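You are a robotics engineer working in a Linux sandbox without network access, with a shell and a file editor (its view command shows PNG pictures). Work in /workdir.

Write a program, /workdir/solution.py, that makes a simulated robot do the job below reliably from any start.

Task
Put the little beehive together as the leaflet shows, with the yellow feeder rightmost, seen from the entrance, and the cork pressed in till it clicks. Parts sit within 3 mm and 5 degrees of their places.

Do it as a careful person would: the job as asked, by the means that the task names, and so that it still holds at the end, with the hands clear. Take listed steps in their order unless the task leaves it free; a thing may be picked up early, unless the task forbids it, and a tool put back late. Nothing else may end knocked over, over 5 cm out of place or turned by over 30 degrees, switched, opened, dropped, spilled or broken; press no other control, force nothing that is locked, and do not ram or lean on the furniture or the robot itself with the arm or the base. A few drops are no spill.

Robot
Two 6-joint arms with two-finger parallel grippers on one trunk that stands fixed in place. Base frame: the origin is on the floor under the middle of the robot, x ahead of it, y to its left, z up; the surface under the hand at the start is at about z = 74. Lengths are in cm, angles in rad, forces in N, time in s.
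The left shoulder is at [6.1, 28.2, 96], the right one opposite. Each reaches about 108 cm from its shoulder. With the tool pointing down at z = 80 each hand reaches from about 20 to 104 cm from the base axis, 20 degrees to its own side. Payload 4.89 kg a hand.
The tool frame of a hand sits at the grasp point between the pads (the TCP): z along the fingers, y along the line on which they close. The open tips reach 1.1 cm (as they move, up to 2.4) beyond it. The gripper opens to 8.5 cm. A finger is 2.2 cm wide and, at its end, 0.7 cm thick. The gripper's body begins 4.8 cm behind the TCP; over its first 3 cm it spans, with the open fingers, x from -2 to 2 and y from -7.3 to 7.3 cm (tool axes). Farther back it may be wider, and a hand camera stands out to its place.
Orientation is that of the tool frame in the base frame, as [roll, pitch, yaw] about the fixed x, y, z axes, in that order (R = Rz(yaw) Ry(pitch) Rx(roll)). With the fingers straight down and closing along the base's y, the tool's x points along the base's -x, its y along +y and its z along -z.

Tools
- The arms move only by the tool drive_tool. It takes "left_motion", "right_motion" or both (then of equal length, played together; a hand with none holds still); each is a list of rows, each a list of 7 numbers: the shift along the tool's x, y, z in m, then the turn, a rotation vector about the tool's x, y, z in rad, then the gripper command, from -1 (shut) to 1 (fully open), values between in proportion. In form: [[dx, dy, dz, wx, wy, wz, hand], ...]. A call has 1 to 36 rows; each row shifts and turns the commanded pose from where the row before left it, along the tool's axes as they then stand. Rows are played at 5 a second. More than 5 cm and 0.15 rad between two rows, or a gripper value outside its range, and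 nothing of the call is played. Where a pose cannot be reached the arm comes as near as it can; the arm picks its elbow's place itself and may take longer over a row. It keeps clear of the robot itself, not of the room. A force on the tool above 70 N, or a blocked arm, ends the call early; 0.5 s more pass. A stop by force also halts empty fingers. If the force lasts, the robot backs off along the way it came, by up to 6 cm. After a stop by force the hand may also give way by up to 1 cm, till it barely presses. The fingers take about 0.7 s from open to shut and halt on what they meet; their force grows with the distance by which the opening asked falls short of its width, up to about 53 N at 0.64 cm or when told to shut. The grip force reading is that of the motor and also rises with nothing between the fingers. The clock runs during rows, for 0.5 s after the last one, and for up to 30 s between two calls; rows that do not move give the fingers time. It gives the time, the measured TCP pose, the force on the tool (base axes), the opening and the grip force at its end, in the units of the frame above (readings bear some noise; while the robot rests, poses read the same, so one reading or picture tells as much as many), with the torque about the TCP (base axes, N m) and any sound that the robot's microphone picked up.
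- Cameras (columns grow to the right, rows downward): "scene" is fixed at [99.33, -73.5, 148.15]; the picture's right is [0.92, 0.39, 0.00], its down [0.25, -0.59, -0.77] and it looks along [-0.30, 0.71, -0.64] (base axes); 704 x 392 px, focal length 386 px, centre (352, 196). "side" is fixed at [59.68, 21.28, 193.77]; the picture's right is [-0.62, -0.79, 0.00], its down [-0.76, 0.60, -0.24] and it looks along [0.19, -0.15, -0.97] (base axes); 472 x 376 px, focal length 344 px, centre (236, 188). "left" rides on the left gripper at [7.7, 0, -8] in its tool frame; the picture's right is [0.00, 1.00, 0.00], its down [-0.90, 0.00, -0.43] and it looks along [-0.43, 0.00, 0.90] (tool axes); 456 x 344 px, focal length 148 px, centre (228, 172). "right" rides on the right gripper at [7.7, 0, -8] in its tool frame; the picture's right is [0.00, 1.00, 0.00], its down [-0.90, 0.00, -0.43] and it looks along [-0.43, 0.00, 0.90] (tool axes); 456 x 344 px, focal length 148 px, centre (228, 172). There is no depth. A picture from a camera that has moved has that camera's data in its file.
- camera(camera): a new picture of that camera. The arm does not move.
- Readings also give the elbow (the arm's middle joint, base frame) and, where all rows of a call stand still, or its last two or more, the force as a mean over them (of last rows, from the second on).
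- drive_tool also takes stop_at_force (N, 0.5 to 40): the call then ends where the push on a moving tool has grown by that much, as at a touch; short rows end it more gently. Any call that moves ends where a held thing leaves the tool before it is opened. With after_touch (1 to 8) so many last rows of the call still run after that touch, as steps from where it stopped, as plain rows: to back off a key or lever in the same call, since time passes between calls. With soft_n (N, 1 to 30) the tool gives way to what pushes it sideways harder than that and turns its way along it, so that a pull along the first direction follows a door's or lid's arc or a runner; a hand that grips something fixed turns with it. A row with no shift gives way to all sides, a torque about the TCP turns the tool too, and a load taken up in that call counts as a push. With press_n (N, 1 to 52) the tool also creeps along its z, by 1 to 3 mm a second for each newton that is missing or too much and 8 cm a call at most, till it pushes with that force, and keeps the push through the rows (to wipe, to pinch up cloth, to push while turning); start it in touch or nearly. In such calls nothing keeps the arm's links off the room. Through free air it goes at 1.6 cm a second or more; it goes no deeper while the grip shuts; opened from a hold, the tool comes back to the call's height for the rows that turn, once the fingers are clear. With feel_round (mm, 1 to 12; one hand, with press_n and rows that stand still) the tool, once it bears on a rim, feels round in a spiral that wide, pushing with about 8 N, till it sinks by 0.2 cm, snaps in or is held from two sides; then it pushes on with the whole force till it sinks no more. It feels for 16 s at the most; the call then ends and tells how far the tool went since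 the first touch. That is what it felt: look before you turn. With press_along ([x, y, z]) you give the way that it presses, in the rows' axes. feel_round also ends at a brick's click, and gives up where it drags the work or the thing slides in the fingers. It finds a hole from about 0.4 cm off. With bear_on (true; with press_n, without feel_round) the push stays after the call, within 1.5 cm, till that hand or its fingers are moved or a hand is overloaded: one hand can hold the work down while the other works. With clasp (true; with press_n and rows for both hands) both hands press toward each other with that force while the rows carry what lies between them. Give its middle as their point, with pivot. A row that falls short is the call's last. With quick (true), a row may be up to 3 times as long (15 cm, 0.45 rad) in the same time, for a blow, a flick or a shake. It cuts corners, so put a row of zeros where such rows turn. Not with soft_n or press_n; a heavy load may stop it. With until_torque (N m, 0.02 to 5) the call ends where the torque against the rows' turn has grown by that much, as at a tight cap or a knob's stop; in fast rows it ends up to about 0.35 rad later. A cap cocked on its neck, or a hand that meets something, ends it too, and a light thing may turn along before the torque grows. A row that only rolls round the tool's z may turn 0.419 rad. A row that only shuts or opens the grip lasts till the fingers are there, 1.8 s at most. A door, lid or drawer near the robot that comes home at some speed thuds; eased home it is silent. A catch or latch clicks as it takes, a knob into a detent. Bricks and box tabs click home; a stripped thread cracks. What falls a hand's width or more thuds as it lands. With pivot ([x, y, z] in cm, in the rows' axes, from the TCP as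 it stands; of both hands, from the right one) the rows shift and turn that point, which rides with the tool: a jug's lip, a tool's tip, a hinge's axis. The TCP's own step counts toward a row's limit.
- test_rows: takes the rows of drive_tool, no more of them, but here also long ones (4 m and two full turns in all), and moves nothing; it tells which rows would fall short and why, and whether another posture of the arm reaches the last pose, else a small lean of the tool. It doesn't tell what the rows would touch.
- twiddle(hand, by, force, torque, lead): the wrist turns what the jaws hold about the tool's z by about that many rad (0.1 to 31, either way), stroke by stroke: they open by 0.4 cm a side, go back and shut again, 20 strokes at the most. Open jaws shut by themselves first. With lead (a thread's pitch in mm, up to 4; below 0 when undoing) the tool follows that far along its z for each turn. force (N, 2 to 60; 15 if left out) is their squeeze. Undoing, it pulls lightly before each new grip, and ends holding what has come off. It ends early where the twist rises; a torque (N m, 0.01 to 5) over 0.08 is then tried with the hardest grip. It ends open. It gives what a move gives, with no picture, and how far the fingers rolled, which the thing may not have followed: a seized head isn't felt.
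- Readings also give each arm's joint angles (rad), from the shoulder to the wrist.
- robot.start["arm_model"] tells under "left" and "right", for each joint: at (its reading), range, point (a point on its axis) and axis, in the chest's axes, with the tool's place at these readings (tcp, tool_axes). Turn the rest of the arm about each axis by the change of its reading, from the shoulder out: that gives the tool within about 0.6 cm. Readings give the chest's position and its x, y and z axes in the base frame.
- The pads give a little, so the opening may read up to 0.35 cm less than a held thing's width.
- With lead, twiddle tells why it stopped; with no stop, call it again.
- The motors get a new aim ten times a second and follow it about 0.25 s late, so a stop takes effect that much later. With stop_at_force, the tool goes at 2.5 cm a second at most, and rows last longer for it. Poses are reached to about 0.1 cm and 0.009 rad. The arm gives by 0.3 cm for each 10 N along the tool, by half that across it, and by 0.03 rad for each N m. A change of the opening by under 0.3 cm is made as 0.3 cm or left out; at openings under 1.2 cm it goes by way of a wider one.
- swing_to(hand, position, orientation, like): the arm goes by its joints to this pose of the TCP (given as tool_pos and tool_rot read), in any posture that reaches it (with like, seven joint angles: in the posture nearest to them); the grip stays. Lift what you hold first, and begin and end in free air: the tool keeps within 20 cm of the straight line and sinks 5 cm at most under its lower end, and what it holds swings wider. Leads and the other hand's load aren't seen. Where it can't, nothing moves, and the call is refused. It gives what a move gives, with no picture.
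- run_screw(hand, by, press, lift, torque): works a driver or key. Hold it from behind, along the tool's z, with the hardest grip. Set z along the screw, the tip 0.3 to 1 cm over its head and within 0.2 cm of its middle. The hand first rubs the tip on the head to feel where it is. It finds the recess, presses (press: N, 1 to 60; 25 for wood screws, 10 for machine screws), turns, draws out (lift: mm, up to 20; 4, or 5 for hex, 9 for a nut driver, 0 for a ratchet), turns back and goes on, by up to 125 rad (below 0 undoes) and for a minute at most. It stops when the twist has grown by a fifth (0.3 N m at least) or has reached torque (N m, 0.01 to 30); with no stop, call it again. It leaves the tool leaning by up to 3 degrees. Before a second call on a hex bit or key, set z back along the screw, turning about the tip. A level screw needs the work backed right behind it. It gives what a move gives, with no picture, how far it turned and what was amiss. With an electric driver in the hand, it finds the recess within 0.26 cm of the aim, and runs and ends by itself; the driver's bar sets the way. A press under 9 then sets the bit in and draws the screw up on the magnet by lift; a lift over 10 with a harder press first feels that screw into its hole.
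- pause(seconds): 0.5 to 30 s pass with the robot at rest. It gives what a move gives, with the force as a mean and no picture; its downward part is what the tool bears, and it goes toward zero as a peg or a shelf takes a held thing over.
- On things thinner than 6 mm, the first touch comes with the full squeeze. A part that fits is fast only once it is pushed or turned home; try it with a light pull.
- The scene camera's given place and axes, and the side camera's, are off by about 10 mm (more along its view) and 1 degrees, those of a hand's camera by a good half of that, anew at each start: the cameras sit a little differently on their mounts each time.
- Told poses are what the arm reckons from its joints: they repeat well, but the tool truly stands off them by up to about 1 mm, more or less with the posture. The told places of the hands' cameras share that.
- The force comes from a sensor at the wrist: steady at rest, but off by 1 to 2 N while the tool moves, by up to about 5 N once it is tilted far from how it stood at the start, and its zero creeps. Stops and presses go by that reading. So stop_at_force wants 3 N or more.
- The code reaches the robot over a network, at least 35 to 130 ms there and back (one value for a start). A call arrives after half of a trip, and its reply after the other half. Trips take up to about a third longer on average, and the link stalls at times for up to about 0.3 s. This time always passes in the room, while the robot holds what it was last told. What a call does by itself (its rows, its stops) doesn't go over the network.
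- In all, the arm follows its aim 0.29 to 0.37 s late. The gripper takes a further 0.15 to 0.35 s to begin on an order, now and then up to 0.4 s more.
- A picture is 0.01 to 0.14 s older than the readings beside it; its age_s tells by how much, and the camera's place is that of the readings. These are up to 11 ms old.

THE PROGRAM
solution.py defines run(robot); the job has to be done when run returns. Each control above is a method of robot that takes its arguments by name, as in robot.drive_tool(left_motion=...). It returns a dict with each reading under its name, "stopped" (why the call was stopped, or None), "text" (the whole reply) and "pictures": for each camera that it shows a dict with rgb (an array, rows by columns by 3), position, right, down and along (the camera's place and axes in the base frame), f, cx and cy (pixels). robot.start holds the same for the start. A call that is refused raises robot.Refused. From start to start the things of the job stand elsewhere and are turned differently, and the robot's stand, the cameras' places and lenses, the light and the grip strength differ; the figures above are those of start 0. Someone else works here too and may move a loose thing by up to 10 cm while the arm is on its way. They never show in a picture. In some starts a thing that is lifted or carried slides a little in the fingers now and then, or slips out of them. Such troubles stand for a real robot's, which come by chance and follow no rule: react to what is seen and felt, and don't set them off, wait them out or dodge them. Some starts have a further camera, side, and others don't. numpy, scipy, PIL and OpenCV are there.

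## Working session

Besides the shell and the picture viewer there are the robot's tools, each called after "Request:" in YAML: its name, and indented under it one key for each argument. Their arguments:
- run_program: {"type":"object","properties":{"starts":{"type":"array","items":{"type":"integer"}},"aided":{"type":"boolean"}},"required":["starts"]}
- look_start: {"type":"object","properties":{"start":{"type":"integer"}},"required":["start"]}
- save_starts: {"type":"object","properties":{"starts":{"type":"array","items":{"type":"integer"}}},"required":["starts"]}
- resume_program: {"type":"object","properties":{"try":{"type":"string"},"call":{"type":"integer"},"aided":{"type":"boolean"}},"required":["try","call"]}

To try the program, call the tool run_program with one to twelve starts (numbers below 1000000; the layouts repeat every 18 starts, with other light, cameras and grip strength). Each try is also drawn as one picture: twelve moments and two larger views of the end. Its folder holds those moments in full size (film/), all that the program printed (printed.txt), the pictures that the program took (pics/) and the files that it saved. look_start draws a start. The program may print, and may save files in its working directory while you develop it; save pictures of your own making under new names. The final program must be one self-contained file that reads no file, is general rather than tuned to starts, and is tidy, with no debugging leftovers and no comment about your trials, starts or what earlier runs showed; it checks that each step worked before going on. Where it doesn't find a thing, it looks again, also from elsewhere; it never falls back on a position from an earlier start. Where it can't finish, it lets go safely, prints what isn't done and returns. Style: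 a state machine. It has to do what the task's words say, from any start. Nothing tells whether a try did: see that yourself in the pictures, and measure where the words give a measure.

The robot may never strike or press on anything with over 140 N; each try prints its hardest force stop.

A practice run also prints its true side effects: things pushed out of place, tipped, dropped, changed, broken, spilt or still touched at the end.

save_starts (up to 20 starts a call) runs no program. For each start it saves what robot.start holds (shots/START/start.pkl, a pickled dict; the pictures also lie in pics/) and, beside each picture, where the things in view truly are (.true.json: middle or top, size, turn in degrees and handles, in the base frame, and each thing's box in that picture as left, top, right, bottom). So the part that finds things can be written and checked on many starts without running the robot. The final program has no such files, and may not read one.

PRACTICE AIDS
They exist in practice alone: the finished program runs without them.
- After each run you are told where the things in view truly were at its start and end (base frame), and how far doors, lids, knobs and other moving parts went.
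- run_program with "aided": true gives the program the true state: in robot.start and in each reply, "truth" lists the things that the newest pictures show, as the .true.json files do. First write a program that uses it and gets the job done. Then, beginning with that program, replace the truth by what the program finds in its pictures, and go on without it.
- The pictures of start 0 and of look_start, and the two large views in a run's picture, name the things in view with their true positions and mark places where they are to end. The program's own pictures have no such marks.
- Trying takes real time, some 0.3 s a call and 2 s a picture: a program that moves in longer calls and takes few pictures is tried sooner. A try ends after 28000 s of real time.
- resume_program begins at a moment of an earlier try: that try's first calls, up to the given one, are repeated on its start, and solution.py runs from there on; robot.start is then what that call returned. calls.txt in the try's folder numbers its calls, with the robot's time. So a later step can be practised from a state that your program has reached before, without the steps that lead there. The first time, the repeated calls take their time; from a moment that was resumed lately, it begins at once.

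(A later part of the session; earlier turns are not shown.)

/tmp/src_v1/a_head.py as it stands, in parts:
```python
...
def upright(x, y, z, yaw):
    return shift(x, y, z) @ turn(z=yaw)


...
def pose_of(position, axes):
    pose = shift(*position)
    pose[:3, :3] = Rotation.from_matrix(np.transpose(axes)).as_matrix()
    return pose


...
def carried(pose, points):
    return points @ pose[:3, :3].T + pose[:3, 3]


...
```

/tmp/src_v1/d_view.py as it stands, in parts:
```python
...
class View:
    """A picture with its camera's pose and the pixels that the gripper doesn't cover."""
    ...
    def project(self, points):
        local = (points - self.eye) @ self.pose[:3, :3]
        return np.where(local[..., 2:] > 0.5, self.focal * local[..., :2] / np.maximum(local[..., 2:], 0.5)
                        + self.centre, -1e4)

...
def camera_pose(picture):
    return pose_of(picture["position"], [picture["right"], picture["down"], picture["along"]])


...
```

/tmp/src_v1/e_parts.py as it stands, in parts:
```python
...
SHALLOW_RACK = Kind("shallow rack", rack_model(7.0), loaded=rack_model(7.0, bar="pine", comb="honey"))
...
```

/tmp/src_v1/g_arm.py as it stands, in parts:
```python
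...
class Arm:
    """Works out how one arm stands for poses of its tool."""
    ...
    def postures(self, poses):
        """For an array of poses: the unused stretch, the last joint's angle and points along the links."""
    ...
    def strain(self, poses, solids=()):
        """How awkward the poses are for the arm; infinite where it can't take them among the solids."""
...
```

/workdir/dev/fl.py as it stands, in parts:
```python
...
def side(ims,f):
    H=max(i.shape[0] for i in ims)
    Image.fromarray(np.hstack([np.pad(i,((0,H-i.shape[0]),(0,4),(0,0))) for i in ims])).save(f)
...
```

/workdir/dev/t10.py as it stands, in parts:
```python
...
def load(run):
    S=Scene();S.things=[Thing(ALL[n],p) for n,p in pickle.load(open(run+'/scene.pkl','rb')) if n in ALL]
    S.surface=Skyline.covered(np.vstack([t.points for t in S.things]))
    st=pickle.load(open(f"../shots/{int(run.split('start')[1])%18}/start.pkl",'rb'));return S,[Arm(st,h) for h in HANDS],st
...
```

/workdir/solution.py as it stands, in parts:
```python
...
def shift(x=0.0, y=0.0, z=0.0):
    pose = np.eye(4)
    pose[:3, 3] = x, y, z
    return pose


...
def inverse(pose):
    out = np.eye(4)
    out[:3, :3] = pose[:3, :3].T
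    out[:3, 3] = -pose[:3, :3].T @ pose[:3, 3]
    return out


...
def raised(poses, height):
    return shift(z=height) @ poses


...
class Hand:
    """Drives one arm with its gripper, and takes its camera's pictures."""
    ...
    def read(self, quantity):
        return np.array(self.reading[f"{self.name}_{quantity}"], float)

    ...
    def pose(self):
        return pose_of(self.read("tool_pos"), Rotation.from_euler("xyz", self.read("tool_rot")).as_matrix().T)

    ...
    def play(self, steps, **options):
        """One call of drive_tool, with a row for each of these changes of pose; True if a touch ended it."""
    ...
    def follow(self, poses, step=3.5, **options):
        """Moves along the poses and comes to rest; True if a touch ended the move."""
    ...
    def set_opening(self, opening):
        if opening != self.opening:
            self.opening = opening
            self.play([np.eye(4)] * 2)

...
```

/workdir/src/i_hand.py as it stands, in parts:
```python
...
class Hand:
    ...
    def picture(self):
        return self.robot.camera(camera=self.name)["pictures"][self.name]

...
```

```bash
cd /workdir && ./build.sh && cat src/h_plan.py
```

```text
2483 solution.py


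# ------------------------------------------------------------------------------------- planning

CANTS = np.radians([0, -11, 11, -22, 22])
STAGING_COST = 2.5      # of setting a part down on the way, in the measure of the arms' strain
HANDY = np.array([76.0, 0.0, TABLE_HEIGHT])     # where both arms work with ease
MOVING_COST = 10.0      # of building elsewhere than where the floor stands
EASY_BUILD = 30.0       # the cost of a whole hive up to which no better site is sought


@functools.cache
def grasps(kind):
    """All ways to take a part of this kind: the pinches, the tool's poses in the part's frame, and drawbacks."""
    ways = [(pinch, side, lean) for pinch in kind.pinches for side in (-np.pi / 2, np.pi / 2) for lean in pinch.leans]
    poses = [pinch.tips @ tool_down(0, 0, 1.1 * abs(np.sin(lean)), side, lean) @ shift(z=-tip_length(pinch.width))
             for pinch, side, lean in ways]
    return ([pinch for pinch, _, _ in ways], np.array(poses),
            np.array([pinch.drawback + (lean / 0.45) ** 2 for pinch, _, lean in ways]))


@dataclasses.dataclass
class Plan:
    """How one hand takes a thing to its goal."""
    thing: Thing
    side: int               # which hand
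    number: int             # of the grasp
    taking: np.ndarray      # the tool's pose in the thing's frame as the fingers shut
    goal: np.ndarray
    opening: float          # when going down to take it
    release: float          # when letting go
    cost: float
    place: np.ndarray = None    # of the goal in the floor's frame, where it lies in the hive
    dragging: bool = False      # whether the shut finger tips drag it there instead

    @property
    def pinch(self):
        return grasps(self.thing.kind)[0][self.number]

    @property
    def grasp(self):
        return grasps(self.thing.kind)[1][self.number]

    @property
    def way_in(self):
        """The last two poses on the way to taking the thing: from above, as far as the way it lies allows."""
        aim, across = self.thing.pose @ self.taking, (self.thing.pose @ self.pinch.tips)[:3, 0]
        return [shift(*3 * (UP if self.dragging else unit(UP - across * across[2]))) @ aim, aim]


def raised(poses, height):
    return shift(z=height) @ poses


def alike_poses(kind, pose):
    return [pose @ turn(z=angle) for angle in np.arange(kind.symmetry) * 2 * np.pi / kind.symmetry]


def entry_height(kind):
    """From how far above its place in the hive the part is lowered."""
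    return kind.model.high[2] + LUG_DEPTH + 1.2 if kind in RACK_OF else {BLOCK: 3.5, CORK: 3.5}.get(kind, 2.2)


def finger_room(pinch, tool, own, solids):
    """The widest of the pinch's openings that has room at this pose, and what its tightness costs."""
    best = None, np.inf
    for rank, opening in enumerate(pinch.openings):
        hand = gripper(opening), tool
        gap = min(clearance(hand, solid) for solid in solids if solid is not TABLE)
        if min(gap, clearance(hand, own), clearance(hand, TABLE)) > 0.05:
            best = min(best, (opening, 0.2 * rank + 2.5 * max(0.7 - gap, 0)), key=lambda each: each[1])
            if gap > 0.7:
                break
    return best


def cheapest(plans):
    return min(filter(None, plans), key=lambda plan: plan.cost, default=None)


class Planner:
    """Chooses hands, grasps and places."""

    def __init__(self, arms, scene):
        self.arms, self.scene = arms, scene
        self.failed = []        # (thing, number of the grasp) of attempts that went wrong
        self.awkward = []       # places from which a part couldn't be set on its feet
        self.in_hand = None     # the plan of a thing that is still held

    def reach_costs(self, kind, poses, lift, solids=()):
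        """For each hand, each of the part's poses and each grasp: the arm's strain there and when lifted."""
        tools = np.array(poses)[:, None] @ grasps(kind)[1]
        return np.array([np.maximum(arm.strain(tools, solids), arm.strain(raised(tools, lift))) for arm in self.arms])

    def takings(self, thing, solids=()):
        """For each hand and grasp: the cost, and the tool's pose in the thing's frame.

        A narrow part that stands on the table may be taken with the fingers canted; it tips as they shut.
        """
        pinches, places, drawbacks = grasps(thing.kind)
        narrow = min(thing.kind.model.high[:2]) < 1 and thing.pose[2, 3] < TABLE_HEIGHT + 0.5 and not thing.tipped
        cants = CANTS if narrow else CANTS[:1]
        middles = np.array([pinch.tips for pinch in pinches]) @ shift(z=0.7)
        ways = np.array([middles @ turn(y=cant) @ np.linalg.inv(middles) @ places for cant in cants])
        costs = np.array([np.maximum(arm.strain(thing.pose @ ways, solids), arm.strain(raised(thing.pose @ ways, 2)))
                          for arm in self.arms]) + 5 * np.abs(cants)[:, None] + drawbacks
        for number in (number for failed, number in self.failed if failed is thing):
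            near = np.linalg.norm(middles[:, :3, 3] - middles[number, :3, 3], axis=1) < 1
            costs += 0.8 * near * (middles[:, :3, 0] @ middles[number, :3, 0]) ** 2
            costs[..., number] += 0.6
        if self.in_hand:
            costs[:] = np.inf
            costs[self.in_hand.side, 0, self.in_hand.number] = 0
        return costs.min(axis=1, keepdims=True), ways[costs.argmin(axis=1), np.arange(len(places))]

    def staleness(self, middles):
        """What it costs to leave a part at each of these places, for having proved awkward."""
        return sum(5.0 * (np.linalg.norm(middles - place, axis=-1) < 5) for place in self.awkward)

    def placing_costs(self, kind, goal):
        return self.reach_costs(kind, alike_poses(kind, goal), entry_height(kind)).min(axis=1, keepdims=True)

    def access(self, thing, solids):
        """The least that it costs to take the thing among these solids."""
        costs, ways = self.takings(thing, solids)
        best = np.inf
        for side, _, number in zip(*np.unravel_index(np.argsort(costs, axis=None)[:80], costs.shape)):
            if costs[side, 0, number] < best:
                room = finger_room(grasps(thing.kind)[0][number], thing.pose @ ways[side, number], thing.solid, solids)
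                best = min(best, costs[side, 0, number] + room[1])
        return best

    def transfer(self, thing, goals, lift, goal_costs=0.0):
        """The least awkward way to bring the thing to one of the goals, lowering it by lift; None if there is none."""
        kind, solids, skyline = thing.kind, self.scene.solids(thing), Skyline(self.scene.without(thing))
        pinches, places, _ = grasps(kind)
        costs, ways = self.takings(thing, solids)
        costs = costs + self.reach_costs(kind, goals, lift, solids) + np.reshape(goal_costs, (-1, 1))
        for arm, cost in zip(self.arms, costs):
            rolls = arm.postures(np.array([thing.pose, *goals])[:, None] @ places)[1]
            cost += 0.1 * np.abs(rolls[1:] - rolls[0])
        room = functools.cache(lambda side, n: finger_room(pinches[n], thing.pose @ ways[side, n], thing.solid, solids))
        best, tried = None, np.zeros(len(pinches))
        for side, choice, number in zip(*np.unravel_index(np.argsort(costs, axis=None), costs.shape)):
            cost, goal, bound = costs[side, choice, number], goals[choice], best.cost - 0.2 if best else np.inf
            if cost >= bound or tried.sum() > 150:
                break
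            opening, tightness = room(side, number)
            if cost + tightness >= bound or tried[number] > (60 if self.in_hand else 5):
                continue
            tried[number] += 1
            start, end = thing.pose @ ways[side, number], goal @ places[number]
            release, end_tightness = finger_room(pinches[number], end, (kind.model, goal), solids)
            cost += tightness + 0.3 * end_tightness
            body = body_points(opening, (kind.model, inverse(places[number])))
            if cost < bound and route(self.arms[side], skyline, body, start, end):
                best = Plan(thing, side, number, ways[side, number], goal, opening, release, cost)
        return best

    def free_spots(self, thing, margin, rest=np.eye(4), added=(), ignored=()):
        """Poses on the table at which the thing would rest clear of the others by the margin."""
        free = Skyline([*self.scene.without(thing, *ignored), *added]).tops <= TABLE_HEIGHT
        room = cv2.distanceTransform(np.uint8(free), cv2.DIST_L2, 5) * self.scene.surface
        middles = np.argwhere(room[::2, ::2] > margin) * 2 + Skyline.CORNER
        outline, spots = carried(rest, thing.kind.model.points)[:, :2], []
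        footprint = np.array(list(itertools.product(*np.linspace(outline.min(axis=0), outline.max(axis=0), 9).T)))
        for yaw in np.arange(24) * np.pi / 12:
            fits = room[Skyline.cells(middles[:, None] + footprint @ turn(z=yaw)[:2, :2].T)].min(axis=1) > margin
            spots.append(np.tile(upright(0, 0, TABLE_HEIGHT, yaw) @ rest, (fits.sum(), 1, 1)))
            spots[-1][:, :2, 3] += middles[fits]
        return np.vstack(spots)

    def staging(self, thing, site):
        """A plan that sets the thing down where it can be taken anew, beside the finished hive.

        A fallen part that can't be set on its feet at once is brought into the open as it lies, or onto
        another side, so that it can be then.
        """
        kind, (_, places, drawbacks) = thing.kind, grasps(thing.kind)
        solids = [(each.model, site @ place) for each, place in [(FLOOR, np.eye(4))] + STEPS if each in TIERS]
        solids += self.scene.solids(thing, *self.scene.hive) if thing.tipped else []
        into_hive = drawbacks + self.placing_costs(kind, site @ dict(STEPS)[kind])
        onto_feet, onto_side = (np.where(sign * places[:, 2, 2] > 0.6, drawbacks, np.inf) for sign in (-1, 1))
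        feet, *sides, back = rests(kind)
        as_it_lies = [rest for rest in sides + [back] if thing.tipped and tilt_of(rest @ inverse(thing.pose)) < 0.8][:1]
        sides = [side for side in sides if thing.tipped and tilt_of(side @ inverse(thing.pose)) >= 0.8]
        for lying, onward in (([feet], into_hive), (as_it_lies, onto_feet), (sides, onto_feet),
                              (as_it_lies, onto_side)):
            for margin in (4.5, 2.5, 1.5) if lying else ():
                spots = np.vstack([self.free_spots(thing, margin, rest, [Thing(FLOOR, site)]) for rest in lying])
                spots = np.random.default_rng(0).permutation(spots)[:150 * (1 + 2 * thing.tipped)]
                if len(spots):
                    costs = (onward + self.reach_costs(kind, spots, 4, solids)).min(axis=(0, 2))
                    brink = 0.1 * np.maximum(self.scene.depth[0] + 10 - spots[:, 0, 3], 0)
                    stale = self.staleness((spots @ shift(*kind.model.middle))[:, :3, 3])
                    if plan := self.transfer(thing, spots, 3, costs + brink + stale + STAGING_COST):
                        return plan
        return None

    def drags(self, thing, on_hive):
        """Level moves that would bring a part into the open, each with its cost, the cheapest first."""
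        solids, moves = self.scene.solids(thing), []
        for angle in np.arange(16) * np.pi / 8:
            bumps = 0.0
            for length in (0.6, 1.2, 1.8, 2.5) if on_hive else np.arange(1.5, 31, 1.5):
                move = length * np.array([np.cos(angle), np.sin(angle), 0])
                moved = Thing(thing.kind, shift(*move) @ thing.pose)
                gap = min(clearance(moved.solid, solid, 4) for solid in solids if solid is not TABLE)
                bumps += 10 * max(-gap, 0)
                if not on_hive and (bumps > 20 or not self.scene.surface[Skyline.cells(moved.middle)]):
                    break
                if length == 2.5 or length % 4.5 == 0:
                    cost = bumps - gap + 0.1 * length + 0.2 * np.linalg.norm(moved.middle - HANDY)
                    access = 0 if on_hive else min(self.access(moved, solids), 16)
                    moves.append((cost + access + self.staleness(moved.middle), move))
        return sorted(moves, key=lambda each: each[0])

    def dragging(self, thing):
        """A plan that drags a part which can't be taken into the open; None if there is none."""
        solids, skyline = self.scene.solids(thing), Skyline(self.scene.things)
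        depth = cast([thing.solid], thing.middle + 20 * UP, -UP[None])[0][0]
        on_hive = crowds(thing.kind, thing.pose, [self.scene.floor.solid])
        if not np.isfinite(depth) or on_hive and thing.kind not in (BLOCK, CORK):
            return None
        tools = np.array([tool_down(*thing.middle + (20 - depth) * UP, yaw, lean) @ shift(z=-tip_length(0))
                          for lean in (0, 0.4, 0.8) for yaw in np.arange(12) * np.pi / 6])
        for cost, move in self.drags(thing, on_hive):
            ways = np.array([shift(*share * move) @ tools for share in np.linspace(0, 1, 7)] + [raised(tools, 3)])
            strains = np.array([arm.strain(ways, solids).max(axis=0) for arm in self.arms]) + np.arange(len(tools)) / 20
            for side, number in zip(*np.unravel_index(np.argsort(strains, axis=None), strains.shape)):
                way = ways[:, number]
                if (np.isfinite(strains[side, number])
                        and all(clearance((gripper(0), tool), solid) > 0.2 for tool in way for solid in solids)
                        and route(self.arms[side], skyline, body_points(FULL_OPENING), way[-1], way[-2])):
                    return Plan(thing, side, 0, inverse(thing.pose) @ tools[number], shift(*move) @ thing.pose,
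                                0, 0, cost, dragging=True)
        return None

    def floor_move(self, site):
        """The next move that brings the floor to the site: small parts that are in the way go first."""
        for thing in self.scene.all(BLOCK, CORK):
            if clearance((FLOOR.model, site), thing.solid) < 1:
                return self.staging(thing, site)
        return self.transfer(self.scene.floor, [site], 3)

    def tidying(self, next_kind):
        """A plan for a part that has fallen over, or has fallen onto the hive before its turn."""
        floor = self.scene.floor
        for thing in self.scene.without(*self.scene.hive):
            astray = thing.kind is not next_kind and crowds(thing.kind, thing.pose, [floor.solid])
            if thing.kind.pinches and (thing.tipped or astray) and (plan := self.staging(thing, floor.pose)):
                return plan
        return None

    def rescue(self, step):
        """A plan that fetches a part from behind the hive before this step's tier bars the way to it."""
        site, kinds = self.scene.floor.pose, [kind for kind, _ in STEPS]
        built = [(kind.model, site @ place) for kind, place in STEPS]
        for thing in self.scene.without(*self.scene.hive):
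            if thing.kind in kinds[step + 1:] and apart(thing.pose, site)[0] < 35:
                due = len(kinds) - 1 - kinds[::-1].index(thing.kind)
                now = self.access(thing, self.scene.solids(thing))
                soon = self.access(thing, self.scene.solids(thing) + [built[step]])
                later = self.access(thing, self.scene.solids(thing, *self.scene.all(*kinds[:due])) + built[:due])
                if soon > now + 1 and later > now + STAGING_COST and (plan := self.staging(thing, site)):
                    return plan
        return None

    def put_down(self, plan, site):
        """A plan that frees the hand of what it holds by this plan; None if there is none."""
        planner = Planner(self.arms, self.scene)
        planner.in_hand = plan
        if plan.thing.kind is FLOOR:
            return planner.transfer(plan.thing, [*self.free_spots(plan.thing, 1.5)[::10], site], 3)
        return planner.staging(plan.thing, site)

    def next_move(self, site):
        """The next plan on the way to a hive at this site; None if there is none."""
        floor = self.scene.floor
        if floor.place is None:
            return self.floor_move(site)
        step = len(self.scene.hive) - 1
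        kind, place = STEPS[step]
        if plan := self.tidying(kind) or kind in (DEEP_BOX, SHALLOW_BOX) and self.rescue(step):
            return plan
        things = [thing for thing in self.scene.loose(kind) if not thing.tipped]
        on_hive = [thing for thing in things if crowds(kind, thing.pose, [floor.solid])]
        goals = alike_poses(kind, floor.pose @ place)
        plan = cheapest(self.transfer(thing, goals, entry_height(kind)) for thing in on_hive or things)
        if plan:
            plan.place = inverse(floor.pose) @ plan.goal
        if not plan or plan.cost > STAGING_COST + 1.5 and not on_hive:
            plan = cheapest([plan] + [self.staging(thing, floor.pose) for thing in on_hive or things])
        return plan

    def last_resort(self):
        """A plan that shifts a part for which there is no other: the next one, or one in the way of the floor."""
        kinds = [self.scene.next_kind] if self.scene.hive else [BLOCK, CORK]
        return cheapest(self.dragging(thing) for kind in kinds for thing in self.scene.loose(kind))

    def rehearse(self, site):
        """What it would cost to build the whole hive at this site; steps that can't be done count dearly."""
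        scene, total = self.scene.copy(), 0.0
        planner = Planner(self.arms, scene)
        for _ in range(len(STEPS) + 8):
            if scene.floor.place is None and same_place(FLOOR, scene.floor.pose, site, 1.5):
                scene.floor.place = np.eye(4)
            plan = len(scene.hive) <= len(STEPS) and (planner.next_move(site) or planner.last_resort())
            if not plan:
                break
            plan.thing.pose, plan.thing.place, total = plan.goal, plan.place, total + plan.cost + plan.cost ** 2 / 5
        return total + 100 * (len(STEPS) + 1 - len(scene.hive))

    def site_strain(self, site):
        """About how awkward it is for the arms to put the parts together at this site."""
        return sum((self.placing_costs(kind, site @ place) + grasps(kind)[2]).min(axis=(1, 2)).clip(0, 4).mean()
                   * INVENTORY[kind] for kind, place in dict(STEPS).items())

    def site(self):
        """Where to build: where the floor stands, unless the arms work much more easily elsewhere."""
        floor, small = self.scene.floor, self.scene.all(BLOCK, CORK)
        options = [(self.rehearse(floor.pose), floor.pose)]
        if options[0][0] > EASY_BUILD:
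            spots = self.free_spots(floor, 1.9, ignored=small)
            spots = sorted(spots, key=lambda spot: np.hypot(*spot[:2, 3] * [1, 2]) + 10 * abs(spot[0, 0]))[:300:2]
            in_the_way = [sum(clearance((FLOOR.model, spot), thing.solid) < 1 for thing in small) for spot in spots]
            costs = [self.site_strain(spot) + STAGING_COST * count for spot, count in zip(spots, in_the_way)]
            for index in np.argsort(costs):
                if len(options) < 6 and not any(same_place(FLOOR, spots[index], site, 3) for _, site in options):
                    options.append((self.rehearse(spots[index]) + MOVING_COST, spots[index]))
        return min(options, key=lambda each: each[0])[1]
```

Request:
run_program:
  starts: [157]
  aided: true

```text
start 157: the program ran to its end; ended at 1280 s after 601 calls; force stops 0; side effects: none; picture: runs/036_start157/film.png
truly, at the start (base frame, cm): hive floor middle [83.0, 5.8, 75.9], turned -94.0 degrees; entrance block middle [67.3, 2.4, 75.0], turned 64.0 degrees; deep hive box middle [101.7, 36.1, 79.8], turned -89.0 degrees; deep frame middle [65.7, 43.9, 80.5], turned -10.0 degrees; deep frame middle [74.2, 42.4, 80.5], turned -10.0 degrees; deep frame middle [78.4, 41.6, 80.5], turned -10.0 degrees; frame feeder middle [69.9, 43.1, 80.5], turned -10.0 degrees; queen excluder middle [72.8, 24.7, 75.5], turned 0.0 degrees; shallow hive box middle [97.0, -18.0, 78.2], turned -120.0 degrees; shallow frame middle [93.1, -40.1, 77.3], turned 81.0 degrees; shallow frame middle [68.9, -32.3, 78.9], turned 0.0 degrees; shallow frame middle [73.2, -32.3, 78.9], turned 0.0 degrees; shallow frame middle [85.1, -33.8, 77.3], turned -106.0 degrees; inner cover middle [105.3, 16.5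, 75.5], turned -10.0 degrees; hive roof middle [74.2, -15.4, 76.7], turned -7.0 degrees; cork bung middle [66.9, 10.3, 75.1], turned 73.0 degrees
truly, at the end (base frame, cm): hive floor middle [81.7, 4.1, 75.9], turned 90.0 degrees; entrance block middle [86.6, 4.1, 76.2], turned 90.0 degrees; deep hive box middle [80.2, 4.0, 83.0], turned -90.0 degrees; deep frame middle [80.2, -1.2, 83.1], turned -90.0 degrees; deep frame middle [80.3, 2.2, 83.1], turned -90.0 degrees; deep frame middle [80.2, 5.7, 83.1], turned 90.0 degrees; queen excluder middle [80.2, 4.0, 89.8], turned -90.0 degrees; shallow hive box middle [80.2, 4.0, 94.9], turned -90.0 degrees; shallow frame middle [80.2, -1.2, 95.0], turned 90.0 degrees; shallow frame middle [80.3, 5.6, 95.0], turned -90.0 degrees; shallow frame middle [80.2, 2.1, 95.0], turned -90.0 degrees; shallow frame middle [80.1, 9.2, 95.0], turned -90.0 degrees; inner cover middle [80.2, 4.0, 100.1], turned -90.0 degrees; hive roof middle [80.2, 4.0, 103.7], turned -90.0 degrees; cork bung middle [80.2, 4.0, 99.9], turned 73.0 degrees; tall frame holder middle [72.1, 42.8, 79.6], turned -10.0 degrees
#142 carry TROUBLE Trouble('the deep frame left the fingers')
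#157 found deep frame [75.4 41.5 85.8] up [-0.99  0.08  0.08] err [-0.01 -0.03 -0.23] yaw -52.7 tilt 85.2/87
#157 turn deep frame to [99. 41. 79.] up [0.  1.  0.1] cost 11
#174 turn deep frame to [88. 40. 74.] up [0. 0. 1.] cost 5
#223 carry TROUBLE Trouble('the feeder left the fingers')
#232 found feeder [74.7 42.4 86.1] up [0.78 0.42 0.46] err [ 0.15 -0.06 -0.14] yaw 23.5 tilt 62.3/63
#232 turn feeder to [99. 33. 79.] up [0.  1.  0.1] cost 10
#250 turn feeder to [90. 34. 74.] up [0. 0. 1.] cost 5
#348 carry TROUBLE Trouble('the shallow frame left the fingers')
#356 found shallow frame [ 86.2 -31.5  75.1] up [-1.    0.02  0.05] err [ 0.17 -0.06  0.17] yaw 1.3 tilt 87.3/89
#446 drag shallow frame to [ 94. -25.  75.] up [-1.  0.  0.] cost 8
#461 found shallow frame [ 94.2 -28.2  75. ] up [-1.    0.02  0.02] err [ 0.07 -0.08  0.12] yaw 1.9 tilt 88.7/89
#461 turn shallow frame to [78. 22. 79.] up [ 0.  -1.   0.2] cost 10
#480 turn shallow frame to [92. 32. 74.] up [0. 0. 1.] cost 4
The hive is built.
calls 601 real 1675
```

```bash
cd /workdir; cat src/[a-z]_*.py > solution.py; cat >> solution.py <<'EOF'

import pickle
def run(robot):
    np.set_printoptions(precision=2, suppress=True, linewidth=200)
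    s=robot.start
    print([l for l in s['text'].split('\n') if not l.startswith(('left','chest','truth'))], list(s))
    pickle.dump({k:v for k,v in s.items() if k!='pictures'},open('probe.pkl','wb'))
    for c in ('scene','side','left'):
        try:
            r=robot.camera(camera=c)
            print([ (t['name'],t['centre'],t['yaw']) for t in r['truth'] if 'holder' in t['name'] or 'roof' in t['name']])
        except robot.Refused as e: print(e)
EOF
```

```text
(no output)
```

Request:
resume_program:
  try: "035_start157"
  call: 388
  aided: true

```text
start 157: the program ran to its end; ended at 870 s after 3 calls; force stops 0; side effects: bh shallow3 is still touched; picture: runs/037_start157/film.png
truly, at the start (base frame, cm): hive floor middle [83.0, 5.8, 75.9], turned -94.0 degrees; entrance block middle [67.3, 2.4, 75.0], turned 64.0 degrees; deep hive box middle [101.7, 36.1, 79.8], turned -89.0 degrees; deep frame middle [65.7, 43.9, 80.5], turned -10.0 degrees; deep frame middle [74.2, 42.4, 80.5], turned -10.0 degrees; deep frame middle [78.4, 41.6, 80.5], turned -10.0 degrees; frame feeder middle [69.9, 43.1, 80.5], turned -10.0 degrees; queen excluder middle [72.8, 24.7, 75.5], turned 0.0 degrees; shallow hive box middle [97.0, -18.0, 78.2], turned -120.0 degrees; shallow frame middle [93.1, -40.1, 77.3], turned 81.0 degrees; shallow frame middle [68.9, -32.3, 78.9], turned 0.0 degrees; shallow frame middle [73.2, -32.3, 78.9], turned 0.0 degrees; shallow frame middle [85.1, -33.8, 77.3], turned -106.0 degrees; inner cover middle [105.3, 16.5, 75.5], turned -10.0 degrees; hive roof middle [74.2, -15.4, 76.7], turned -7.0 degrees; cork bung middle [66.9, 10.3, 75.1], turned 73.0 degrees
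truly, at the end (base frame, cm): hive floor middle [81.6, 4.2, 75.9], turned 90.0 degrees; entrance block middle [86.5, 4.2, 76.2], turned 90.0 degrees; deep hive box middle [80.2, 4.2, 83.0], turned -90.0 degrees; queen excluder middle [80.2, 4.1, 89.8], turned -90.0 degrees; shallow hive box middle [80.3, 4.0, 94.9], turned -90.0 degrees; shallow frame middle [80.3, -1.2, 95.0], turned 90.0 degrees; shallow frame middle [80.4, 5.7, 95.0], turned -90.0 degrees; shallow frame middle [80.3, 2.2, 95.0], turned -90.0 degrees; shallow frame middle [94.5, -16.4, 81.4], turned -179.0 degrees; inner cover middle [105.3, 16.5, 75.5], turned -10.0 degrees; hive roof middle [74.2, -15.4, 76.7], turned -7.0 degrees; cork bung middle [66.9, 10.3, 75.1], turned 73.0 degrees; leaflet middle [120.1, -17.1, 87.3], turned -90.0 degrees; low frame holder middle [71.2, -32.1, 78.0], turned 0.0 degrees; tall frame holder middle [72.1, 42.7, 79.6], turned -10.0 degrees
['time_s: 869.7', 'right_tool_pos: [92.24, -17.78, 88.86]', 'right_tool_rot: [-2.707, 1.115, -2.751]', 'right_wrist_force: [0.1, 0.0, -0.8]', 'right_torque: [-0.11, -0.14, -0.04]', 'right_width: 1.2', 'right_grasp_force: 62.2', 'right_joint angles: [0.192, 1.037, 0.0, 1.337, 3.519, 1.826, -0.089]', 'right_elbow: [41.78, -34.3, 117.62]', "right joints allow a turn about the tool's z of: [3.142, -2.967]", 'the right forearm leant on something, up to 77 N', 'hardest press of base, trunk or arm so far: 83 N', 'stops so far: 2', 'stopped in row 9 (right hand): the arm was blocked (forearm on something outside); the commanded pose is now the measured one'] ['stopped', 'text', 'time_s', 'left_tool_pos', 'left_tool_rot', 'left_wrist_force', 'left_torque', 'left_width', 'left_grasp_force', 'left_joint angles', 'left_elbow', 'right_tool_pos',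 'right_tool_rot', 'right_wrist_force', 'right_torque', 'right_width', 'right_grasp_force', 'right_joint angles', 'right_elbow', "right joints allow a turn about the tool's z of", 'the right forearm leant on something, up to 77 N', 'chest position', 'chest axes', 'hardest press of base, trunk or arm so far', 'stops so far', 'stopped in row 9 (right hand)', 'truth', 'pictures', 'arm_model']
[('hive roof', [74.2, -15.4, 76.7], -7.0)]
[('hive roof', [74.2, -15.4, 76.7], -7.0)]
[('hive roof', [74.2, -15.4, 76.7], -7.0), ('low frame holder', [71.2, -32.1, 78.0], 0.0)]
```

```bash
cd /workdir && grep -h "leant\|blocked" runs/0[23]*/trace.txt | sed 's/.*T \[[^]]*\]//' | cut -c1-150 | sort | uniq -c | sort -rn | head; grep -l "leant\|blocked" runs/0[23]*/trace.txt; cd dev; cat > a1.py <<'EOF'
from fl import *
s=pickle.load(open('/workdir/runs/037_start157/probe.pkl','rb'))
arm=Arm(s,'right')
P=pose_of(s['right_tool_pos'],Rotation.from_euler('xyz',s['right_tool_rot']).as_matrix().T)
print(P); print(arm.postures(P[None])); print('strain',arm.strain(P[None]))
told=s['arm_model']['right']; chest=pose_of(s['chest position'],s['chest axes'])
print('at',told['at']); print(carried(chest,np.array(told['point']))); print(np.array(told['axis']))
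print(arm.link,arm.offset,arm.forearm_offset,arm.wrist)
EOF
python3 a1.py; ls ../runs/037_start157/pics | grep png
```

```text
      2  the right forearm leant on something, up to 5 N
      1  the right forearm leant on something, up to 6 N
      1  the left forearm leant on something, up to 4 N
      1  the left forearm leant on something, up to 24 N
      1  the left forearm leant on something, up to 12 N
runs/026_start73/trace.txt
runs/026_start79/trace.txt
[[ -0.41   0.     0.91  92.24]
 [ -0.17   0.98  -0.08 -17.78]
 [ -0.9   -0.19  -0.4   88.86]
 [  0.     0.     0.     1.  ]]
(array([17.53]), array([-0.09]), array([[[ 66.09, -16.65,  89.42],
        [ 67.66, -24.75,  89.42],
        [ 69.24, -32.86,  89.42],
        [ 70.14, -15.86,  98.53],
        [ 74.7 , -16.26,  96.53],
        [ 68.51, -29.12,  89.42],
        [ 63.17, -30.16,  95.06],
        [ 57.82, -31.2 , 100.7 ]]]))
strain [0.89]
at [0.22934, 0.20577, 0.0, 1.59401, 1.80101, 1.57045, 0.22637]
[[  6.   -42.    96.01]
 [  2.86 -28.56  96.01]
 [  2.86 -28.56  96.01]
 [ 14.3  -39.34 137.61]
 [ 51.47 -30.66 128.71]
 [ 48.59 -18.29 128.71]
 [ 58.34 -16.01 118.73]]
[[ 0.    0.    1.  ]
 [-0.23  0.97  0.  ]
 [ 0.    0.    0.  ]
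 [-0.23  0.97  0.  ]
 [ 0.23 -0.97  0.  ]
 [-0.97 -0.23 -0.  ]
 [ 0.    0.   -1.  ]]
10.001039194873366 13.403832000000001 0.703014000000001 [ -0.01   0.   -24.2 ]
437_scene.png
438_side.png
439_left.png
```

View /workdir/runs/037_start157/film/11_870s.png

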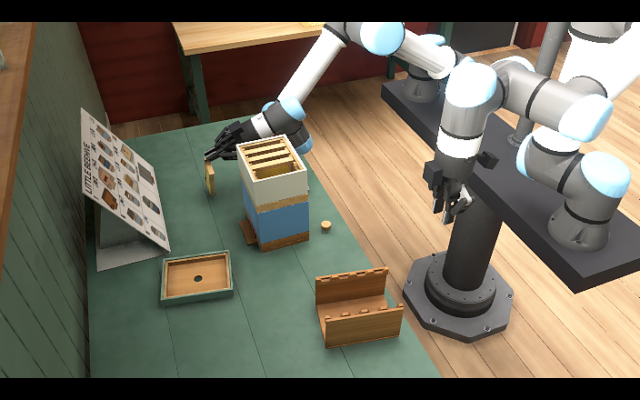

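```bash
cd /workdir/dev && cat >> a1.py <<'EOF'
ims=[]
links=arm.postures(P[None])[2][0]
rack=carried(upright(71.2,-32.1,74,0),SHALLOW_RACK.model.points)
print('rack',rack.min(0),rack.max(0))
for n,c in ((437,'scene'),(438,'side'),(439,'left')):
    p=picture('037_start157',n,c); v=View(p,camera_pose(p)); k=4
    im=cv2.resize(p['rgb'],None,fx=k,fy=k,interpolation=cv2.INTER_CUBIC)
    for q in v.project(links): cv2.circle(im,tuple(int(x) for x in (q+.5)*k),4,(255,0,0),-1)
    for q in v.project(rack[rack[:,2]>81]): cv2.circle(im,tuple(int(x) for x in (q+.5)*k),1,(255,255,0),-1)
    u=((v.project(np.array([[70,-28,86.]]))[0]+.5)*k).astype(int)
    ims.append(im[max(u[1]-220,0):u[1]+220,max(u[0]-220,0):u[0]+220])
side(ims,'/workdir/dev/a.png')
EOF
python3 a1.py | tail -1; cd ..; for r in 026_start73 026_start79; do grep -B3 "leant" runs/$r/trace.txt | grep -E "leant|^[A-Z=]" | cut -c1-200; done
```

```text
rack [ 62.43 -38.48  74.  ] [ 79.97 -25.72  82.02]
RECOVER #344 real 671
    #345 t578 r rows 8 {'stop_at_force': 5.0} [69.2, 21.73, 83.21] w 1.79 F [0.6, 2.1, -0.5] T [-0.26, 0.06, -0.11] the right forearm leant on something, up to 5 N
    #346 t580 r rows 2  [69.19, 21.74, 83.18] w 3.36 F [0.7, 1.8, -0.3] T [-0.23, 0.07, -0.09] the right forearm leant on something, up to 6 N
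    #347 t582 r rows 8 {'stop_at_force': 8} [69.23, 21.76, 86.1] w 3.36 F [1.2, 1.6, -1.1] T [-0.19, 0.1, -0.09] the right forearm leant on something, up to 5 N
GRASP #476 real 909
    #478 t728 l rows 35 {'stop_at_force': 4} [74.57, -16.81, 84.18] w 3.63 F [0.7, -1.0, 0.7] T [0.17, 0.07, -0.02] the left forearm leant on something, up to 12 N
    #479 t731 l rows 9 {'stop_at_force': 4} [74.58, -16.56, 80.51] w 3.63 F [0.1, -1.0, 0.2] T [0.11, -0.02, 0.0] the left forearm leant on something, up to 24 N
    #481 t733 l rows 2  [74.66, -16.5, 80.42] w 1.79 F [0.0, -0.8, -0.1] T [0.06, 0.3, -0.08] the left forearm leant on something, up to 4 N
```

View /workdir/dev/a.png

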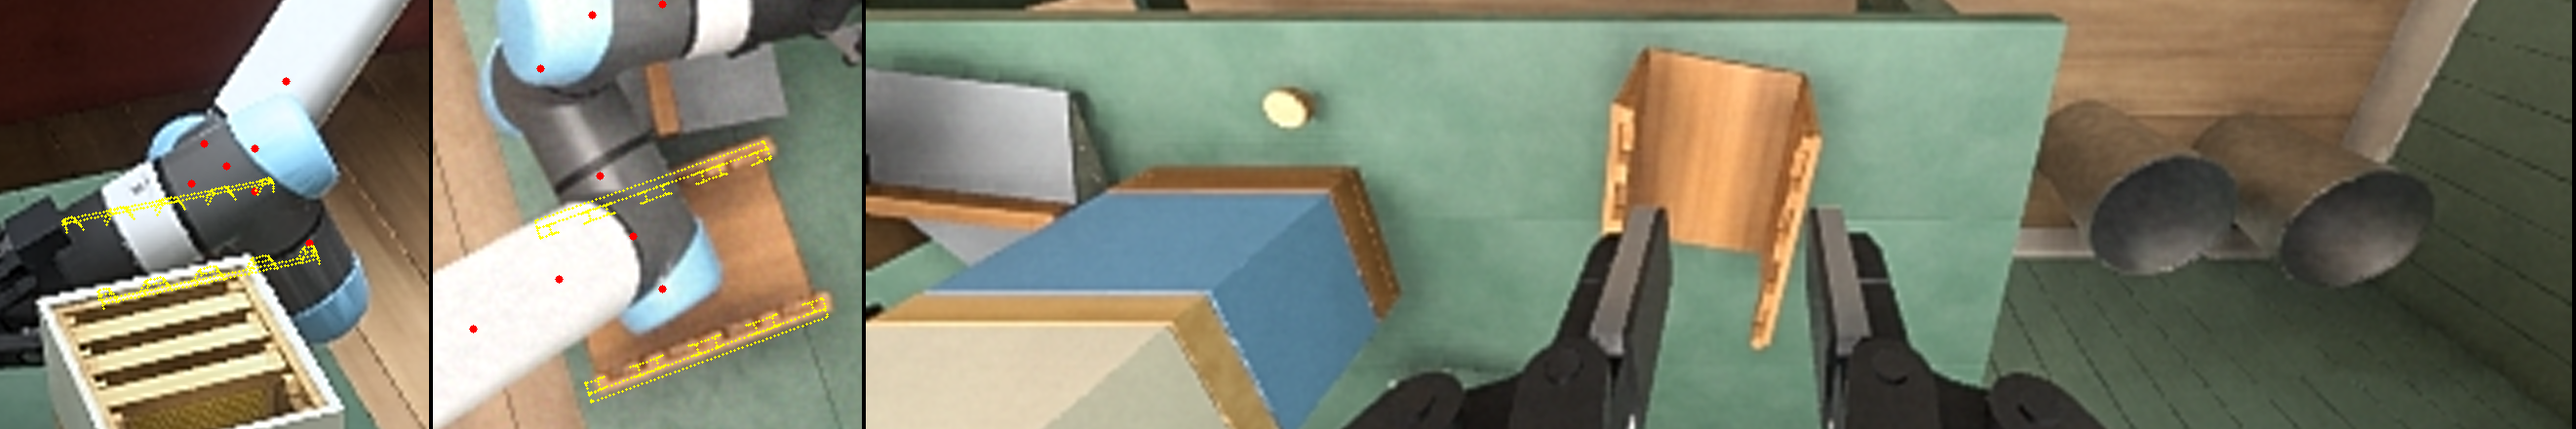

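```bash
cd /workdir && cat src/[a-z]_*.py > solution.py; cat >> solution.py <<'EOF'

def run(robot):
    np.set_printoptions(precision=1, suppress=True, linewidth=200)
    h=Hand(robot,'right'); h.opening=0
    P=h.pose
    h.follow([raised(P,4)]); h.follow([shift(0,-25,4)@P]); h.set_opening(4); h.set_opening(0)
    for dx,dy in [(0,-9),(0,-6),(0,-3),(0,0),(0,3),(0,6),(0,9),(0,12),(-6,0),(-9,0),(-12,0),(7,0)]:
        Q=shift(dx,dy,1.5)@P
        try:
            h.follow([raised(h.pose,Q[2,3]+3-h.pose[2,3])]); h.follow([raised(Q,3),Q],step=1.5)
            for k in range(1,22):
                h.play([inverse(h.pose)@raised(h.pose,-0.3)])
                if 'leant' in h.reading['text'] or abs(h.read('wrist_force')[2])>5: break
        except Trouble as t: print('   ',t)
        L=h.arm.postures(h.pose[None])[2][0]
        print(dx,dy,'knuckle',L[0],'end',L[5],'F',h.read('wrist_force')[2],[l for l in h.reading['text'].split('\n') if 'leant' in l])
EOF
```

```text
(no output)
```

Request:
resume_program:
  try: "035_start157"
  call: 388
  aided: true

```text
start 157: the program ran to its end; ended at 1041 s after 161 calls; force stops 0; side effects: bh holder1 is still touched; picture: runs/038_start157/film.png
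truly, at the start (base frame, cm): hive floor middle [83.0, 5.8, 75.9], turned -94.0 degrees; entrance block middle [67.3, 2.4, 75.0], turned 64.0 degrees; deep hive box middle [101.7, 36.1, 79.8], turned -89.0 degrees; deep frame middle [65.7, 43.9, 80.5], turned -10.0 degrees; deep frame middle [74.2, 42.4, 80.5], turned -10.0 degrees; deep frame middle [78.4, 41.6, 80.5], turned -10.0 degrees; frame feeder middle [69.9, 43.1, 80.5], turned -10.0 degrees; queen excluder middle [72.8, 24.7, 75.5], turned 0.0 degrees; shallow hive box middle [97.0, -18.0, 78.2], turned -120.0 degrees; shallow frame middle [93.1, -40.1, 77.3], turned 81.0 degrees; shallow frame middle [68.9, -32.3, 78.9], turned 0.0 degrees; shallow frame middle [73.2, -32.3, 78.9], turned 0.0 degrees; shallow frame middle [85.1, -33.8, 77.3], turned -106.0 degrees; inner cover middle [105.3, 16.5, 75.5], turned -10.0 degrees; hive roof middle [74.2, -15.4, 76.7], turned -7.0 degrees; cork bung middle [66.9, 10.3, 75.1], turned 73.0 degrees
truly, at the end (base frame, cm): 
0 -9 knuckle [ 66.1 -25.   88.7] end [ 66.8 -37.7  88.7] F 0.0 ['the right forearm leant on something, up to 14 N']
0 -6 knuckle [ 66.1 -22.2  88.1] end [ 67.4 -34.8  88.1] F -0.1 ['the right forearm leant on something, up to 20 N']
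0 -3 knuckle [ 66.  -19.4  85.9] end [ 67.9 -32.   85.9] F 0.0 ['the right forearm leant on something, up to 10 N']
0 0 knuckle [ 66.  -16.6  88.1] end [ 68.5 -29.1  88.1] F 0.1 ['the right forearm leant on something, up to 20 N']
0 3 knuckle [ 66.1 -13.8  88.6] end [ 69.1 -26.1  88.6] F -0.1 ['the right forearm leant on something, up to 7 N']
0 6 knuckle [ 66.  -10.9  87.7] end [ 69.5 -23.2  87.7] F -0.3 ['the right forearm leant on something, up to 6 N']
0 9 knuckle [66.1 -8.6 85.6] end [ 70.  -20.7  85.6] F -1.0 ['the right forearm leant on something, up to 20 N']
0 12 knuckle [66.1 -6.3 90.7] end [ 70.4 -18.2  90.7] F 5.3 []
-6 0 knuckle [ 60.  -16.5  88.4] end [ 62.7 -28.9  88.4] F 0.0 ['the right forearm leant on something, up to 11 N']
-9 0 knuckle [ 57.1 -16.7  88. ] end [ 59.9 -29.1  88. ] F 0.2 ['the right forearm leant on something, up to 4 N']
-12 0 knuckle [ 54.1 -16.7  85.2] end [ 57.1 -29.1  85.2] F 0.1 ['the right forearm leant on something, up to 4 N']
7 0 knuckle [ 73.1 -16.5  88.2] end [ 75.4 -29.1  88.2] F 0.1 ['the right forearm leant on something, up to 6 N']
```

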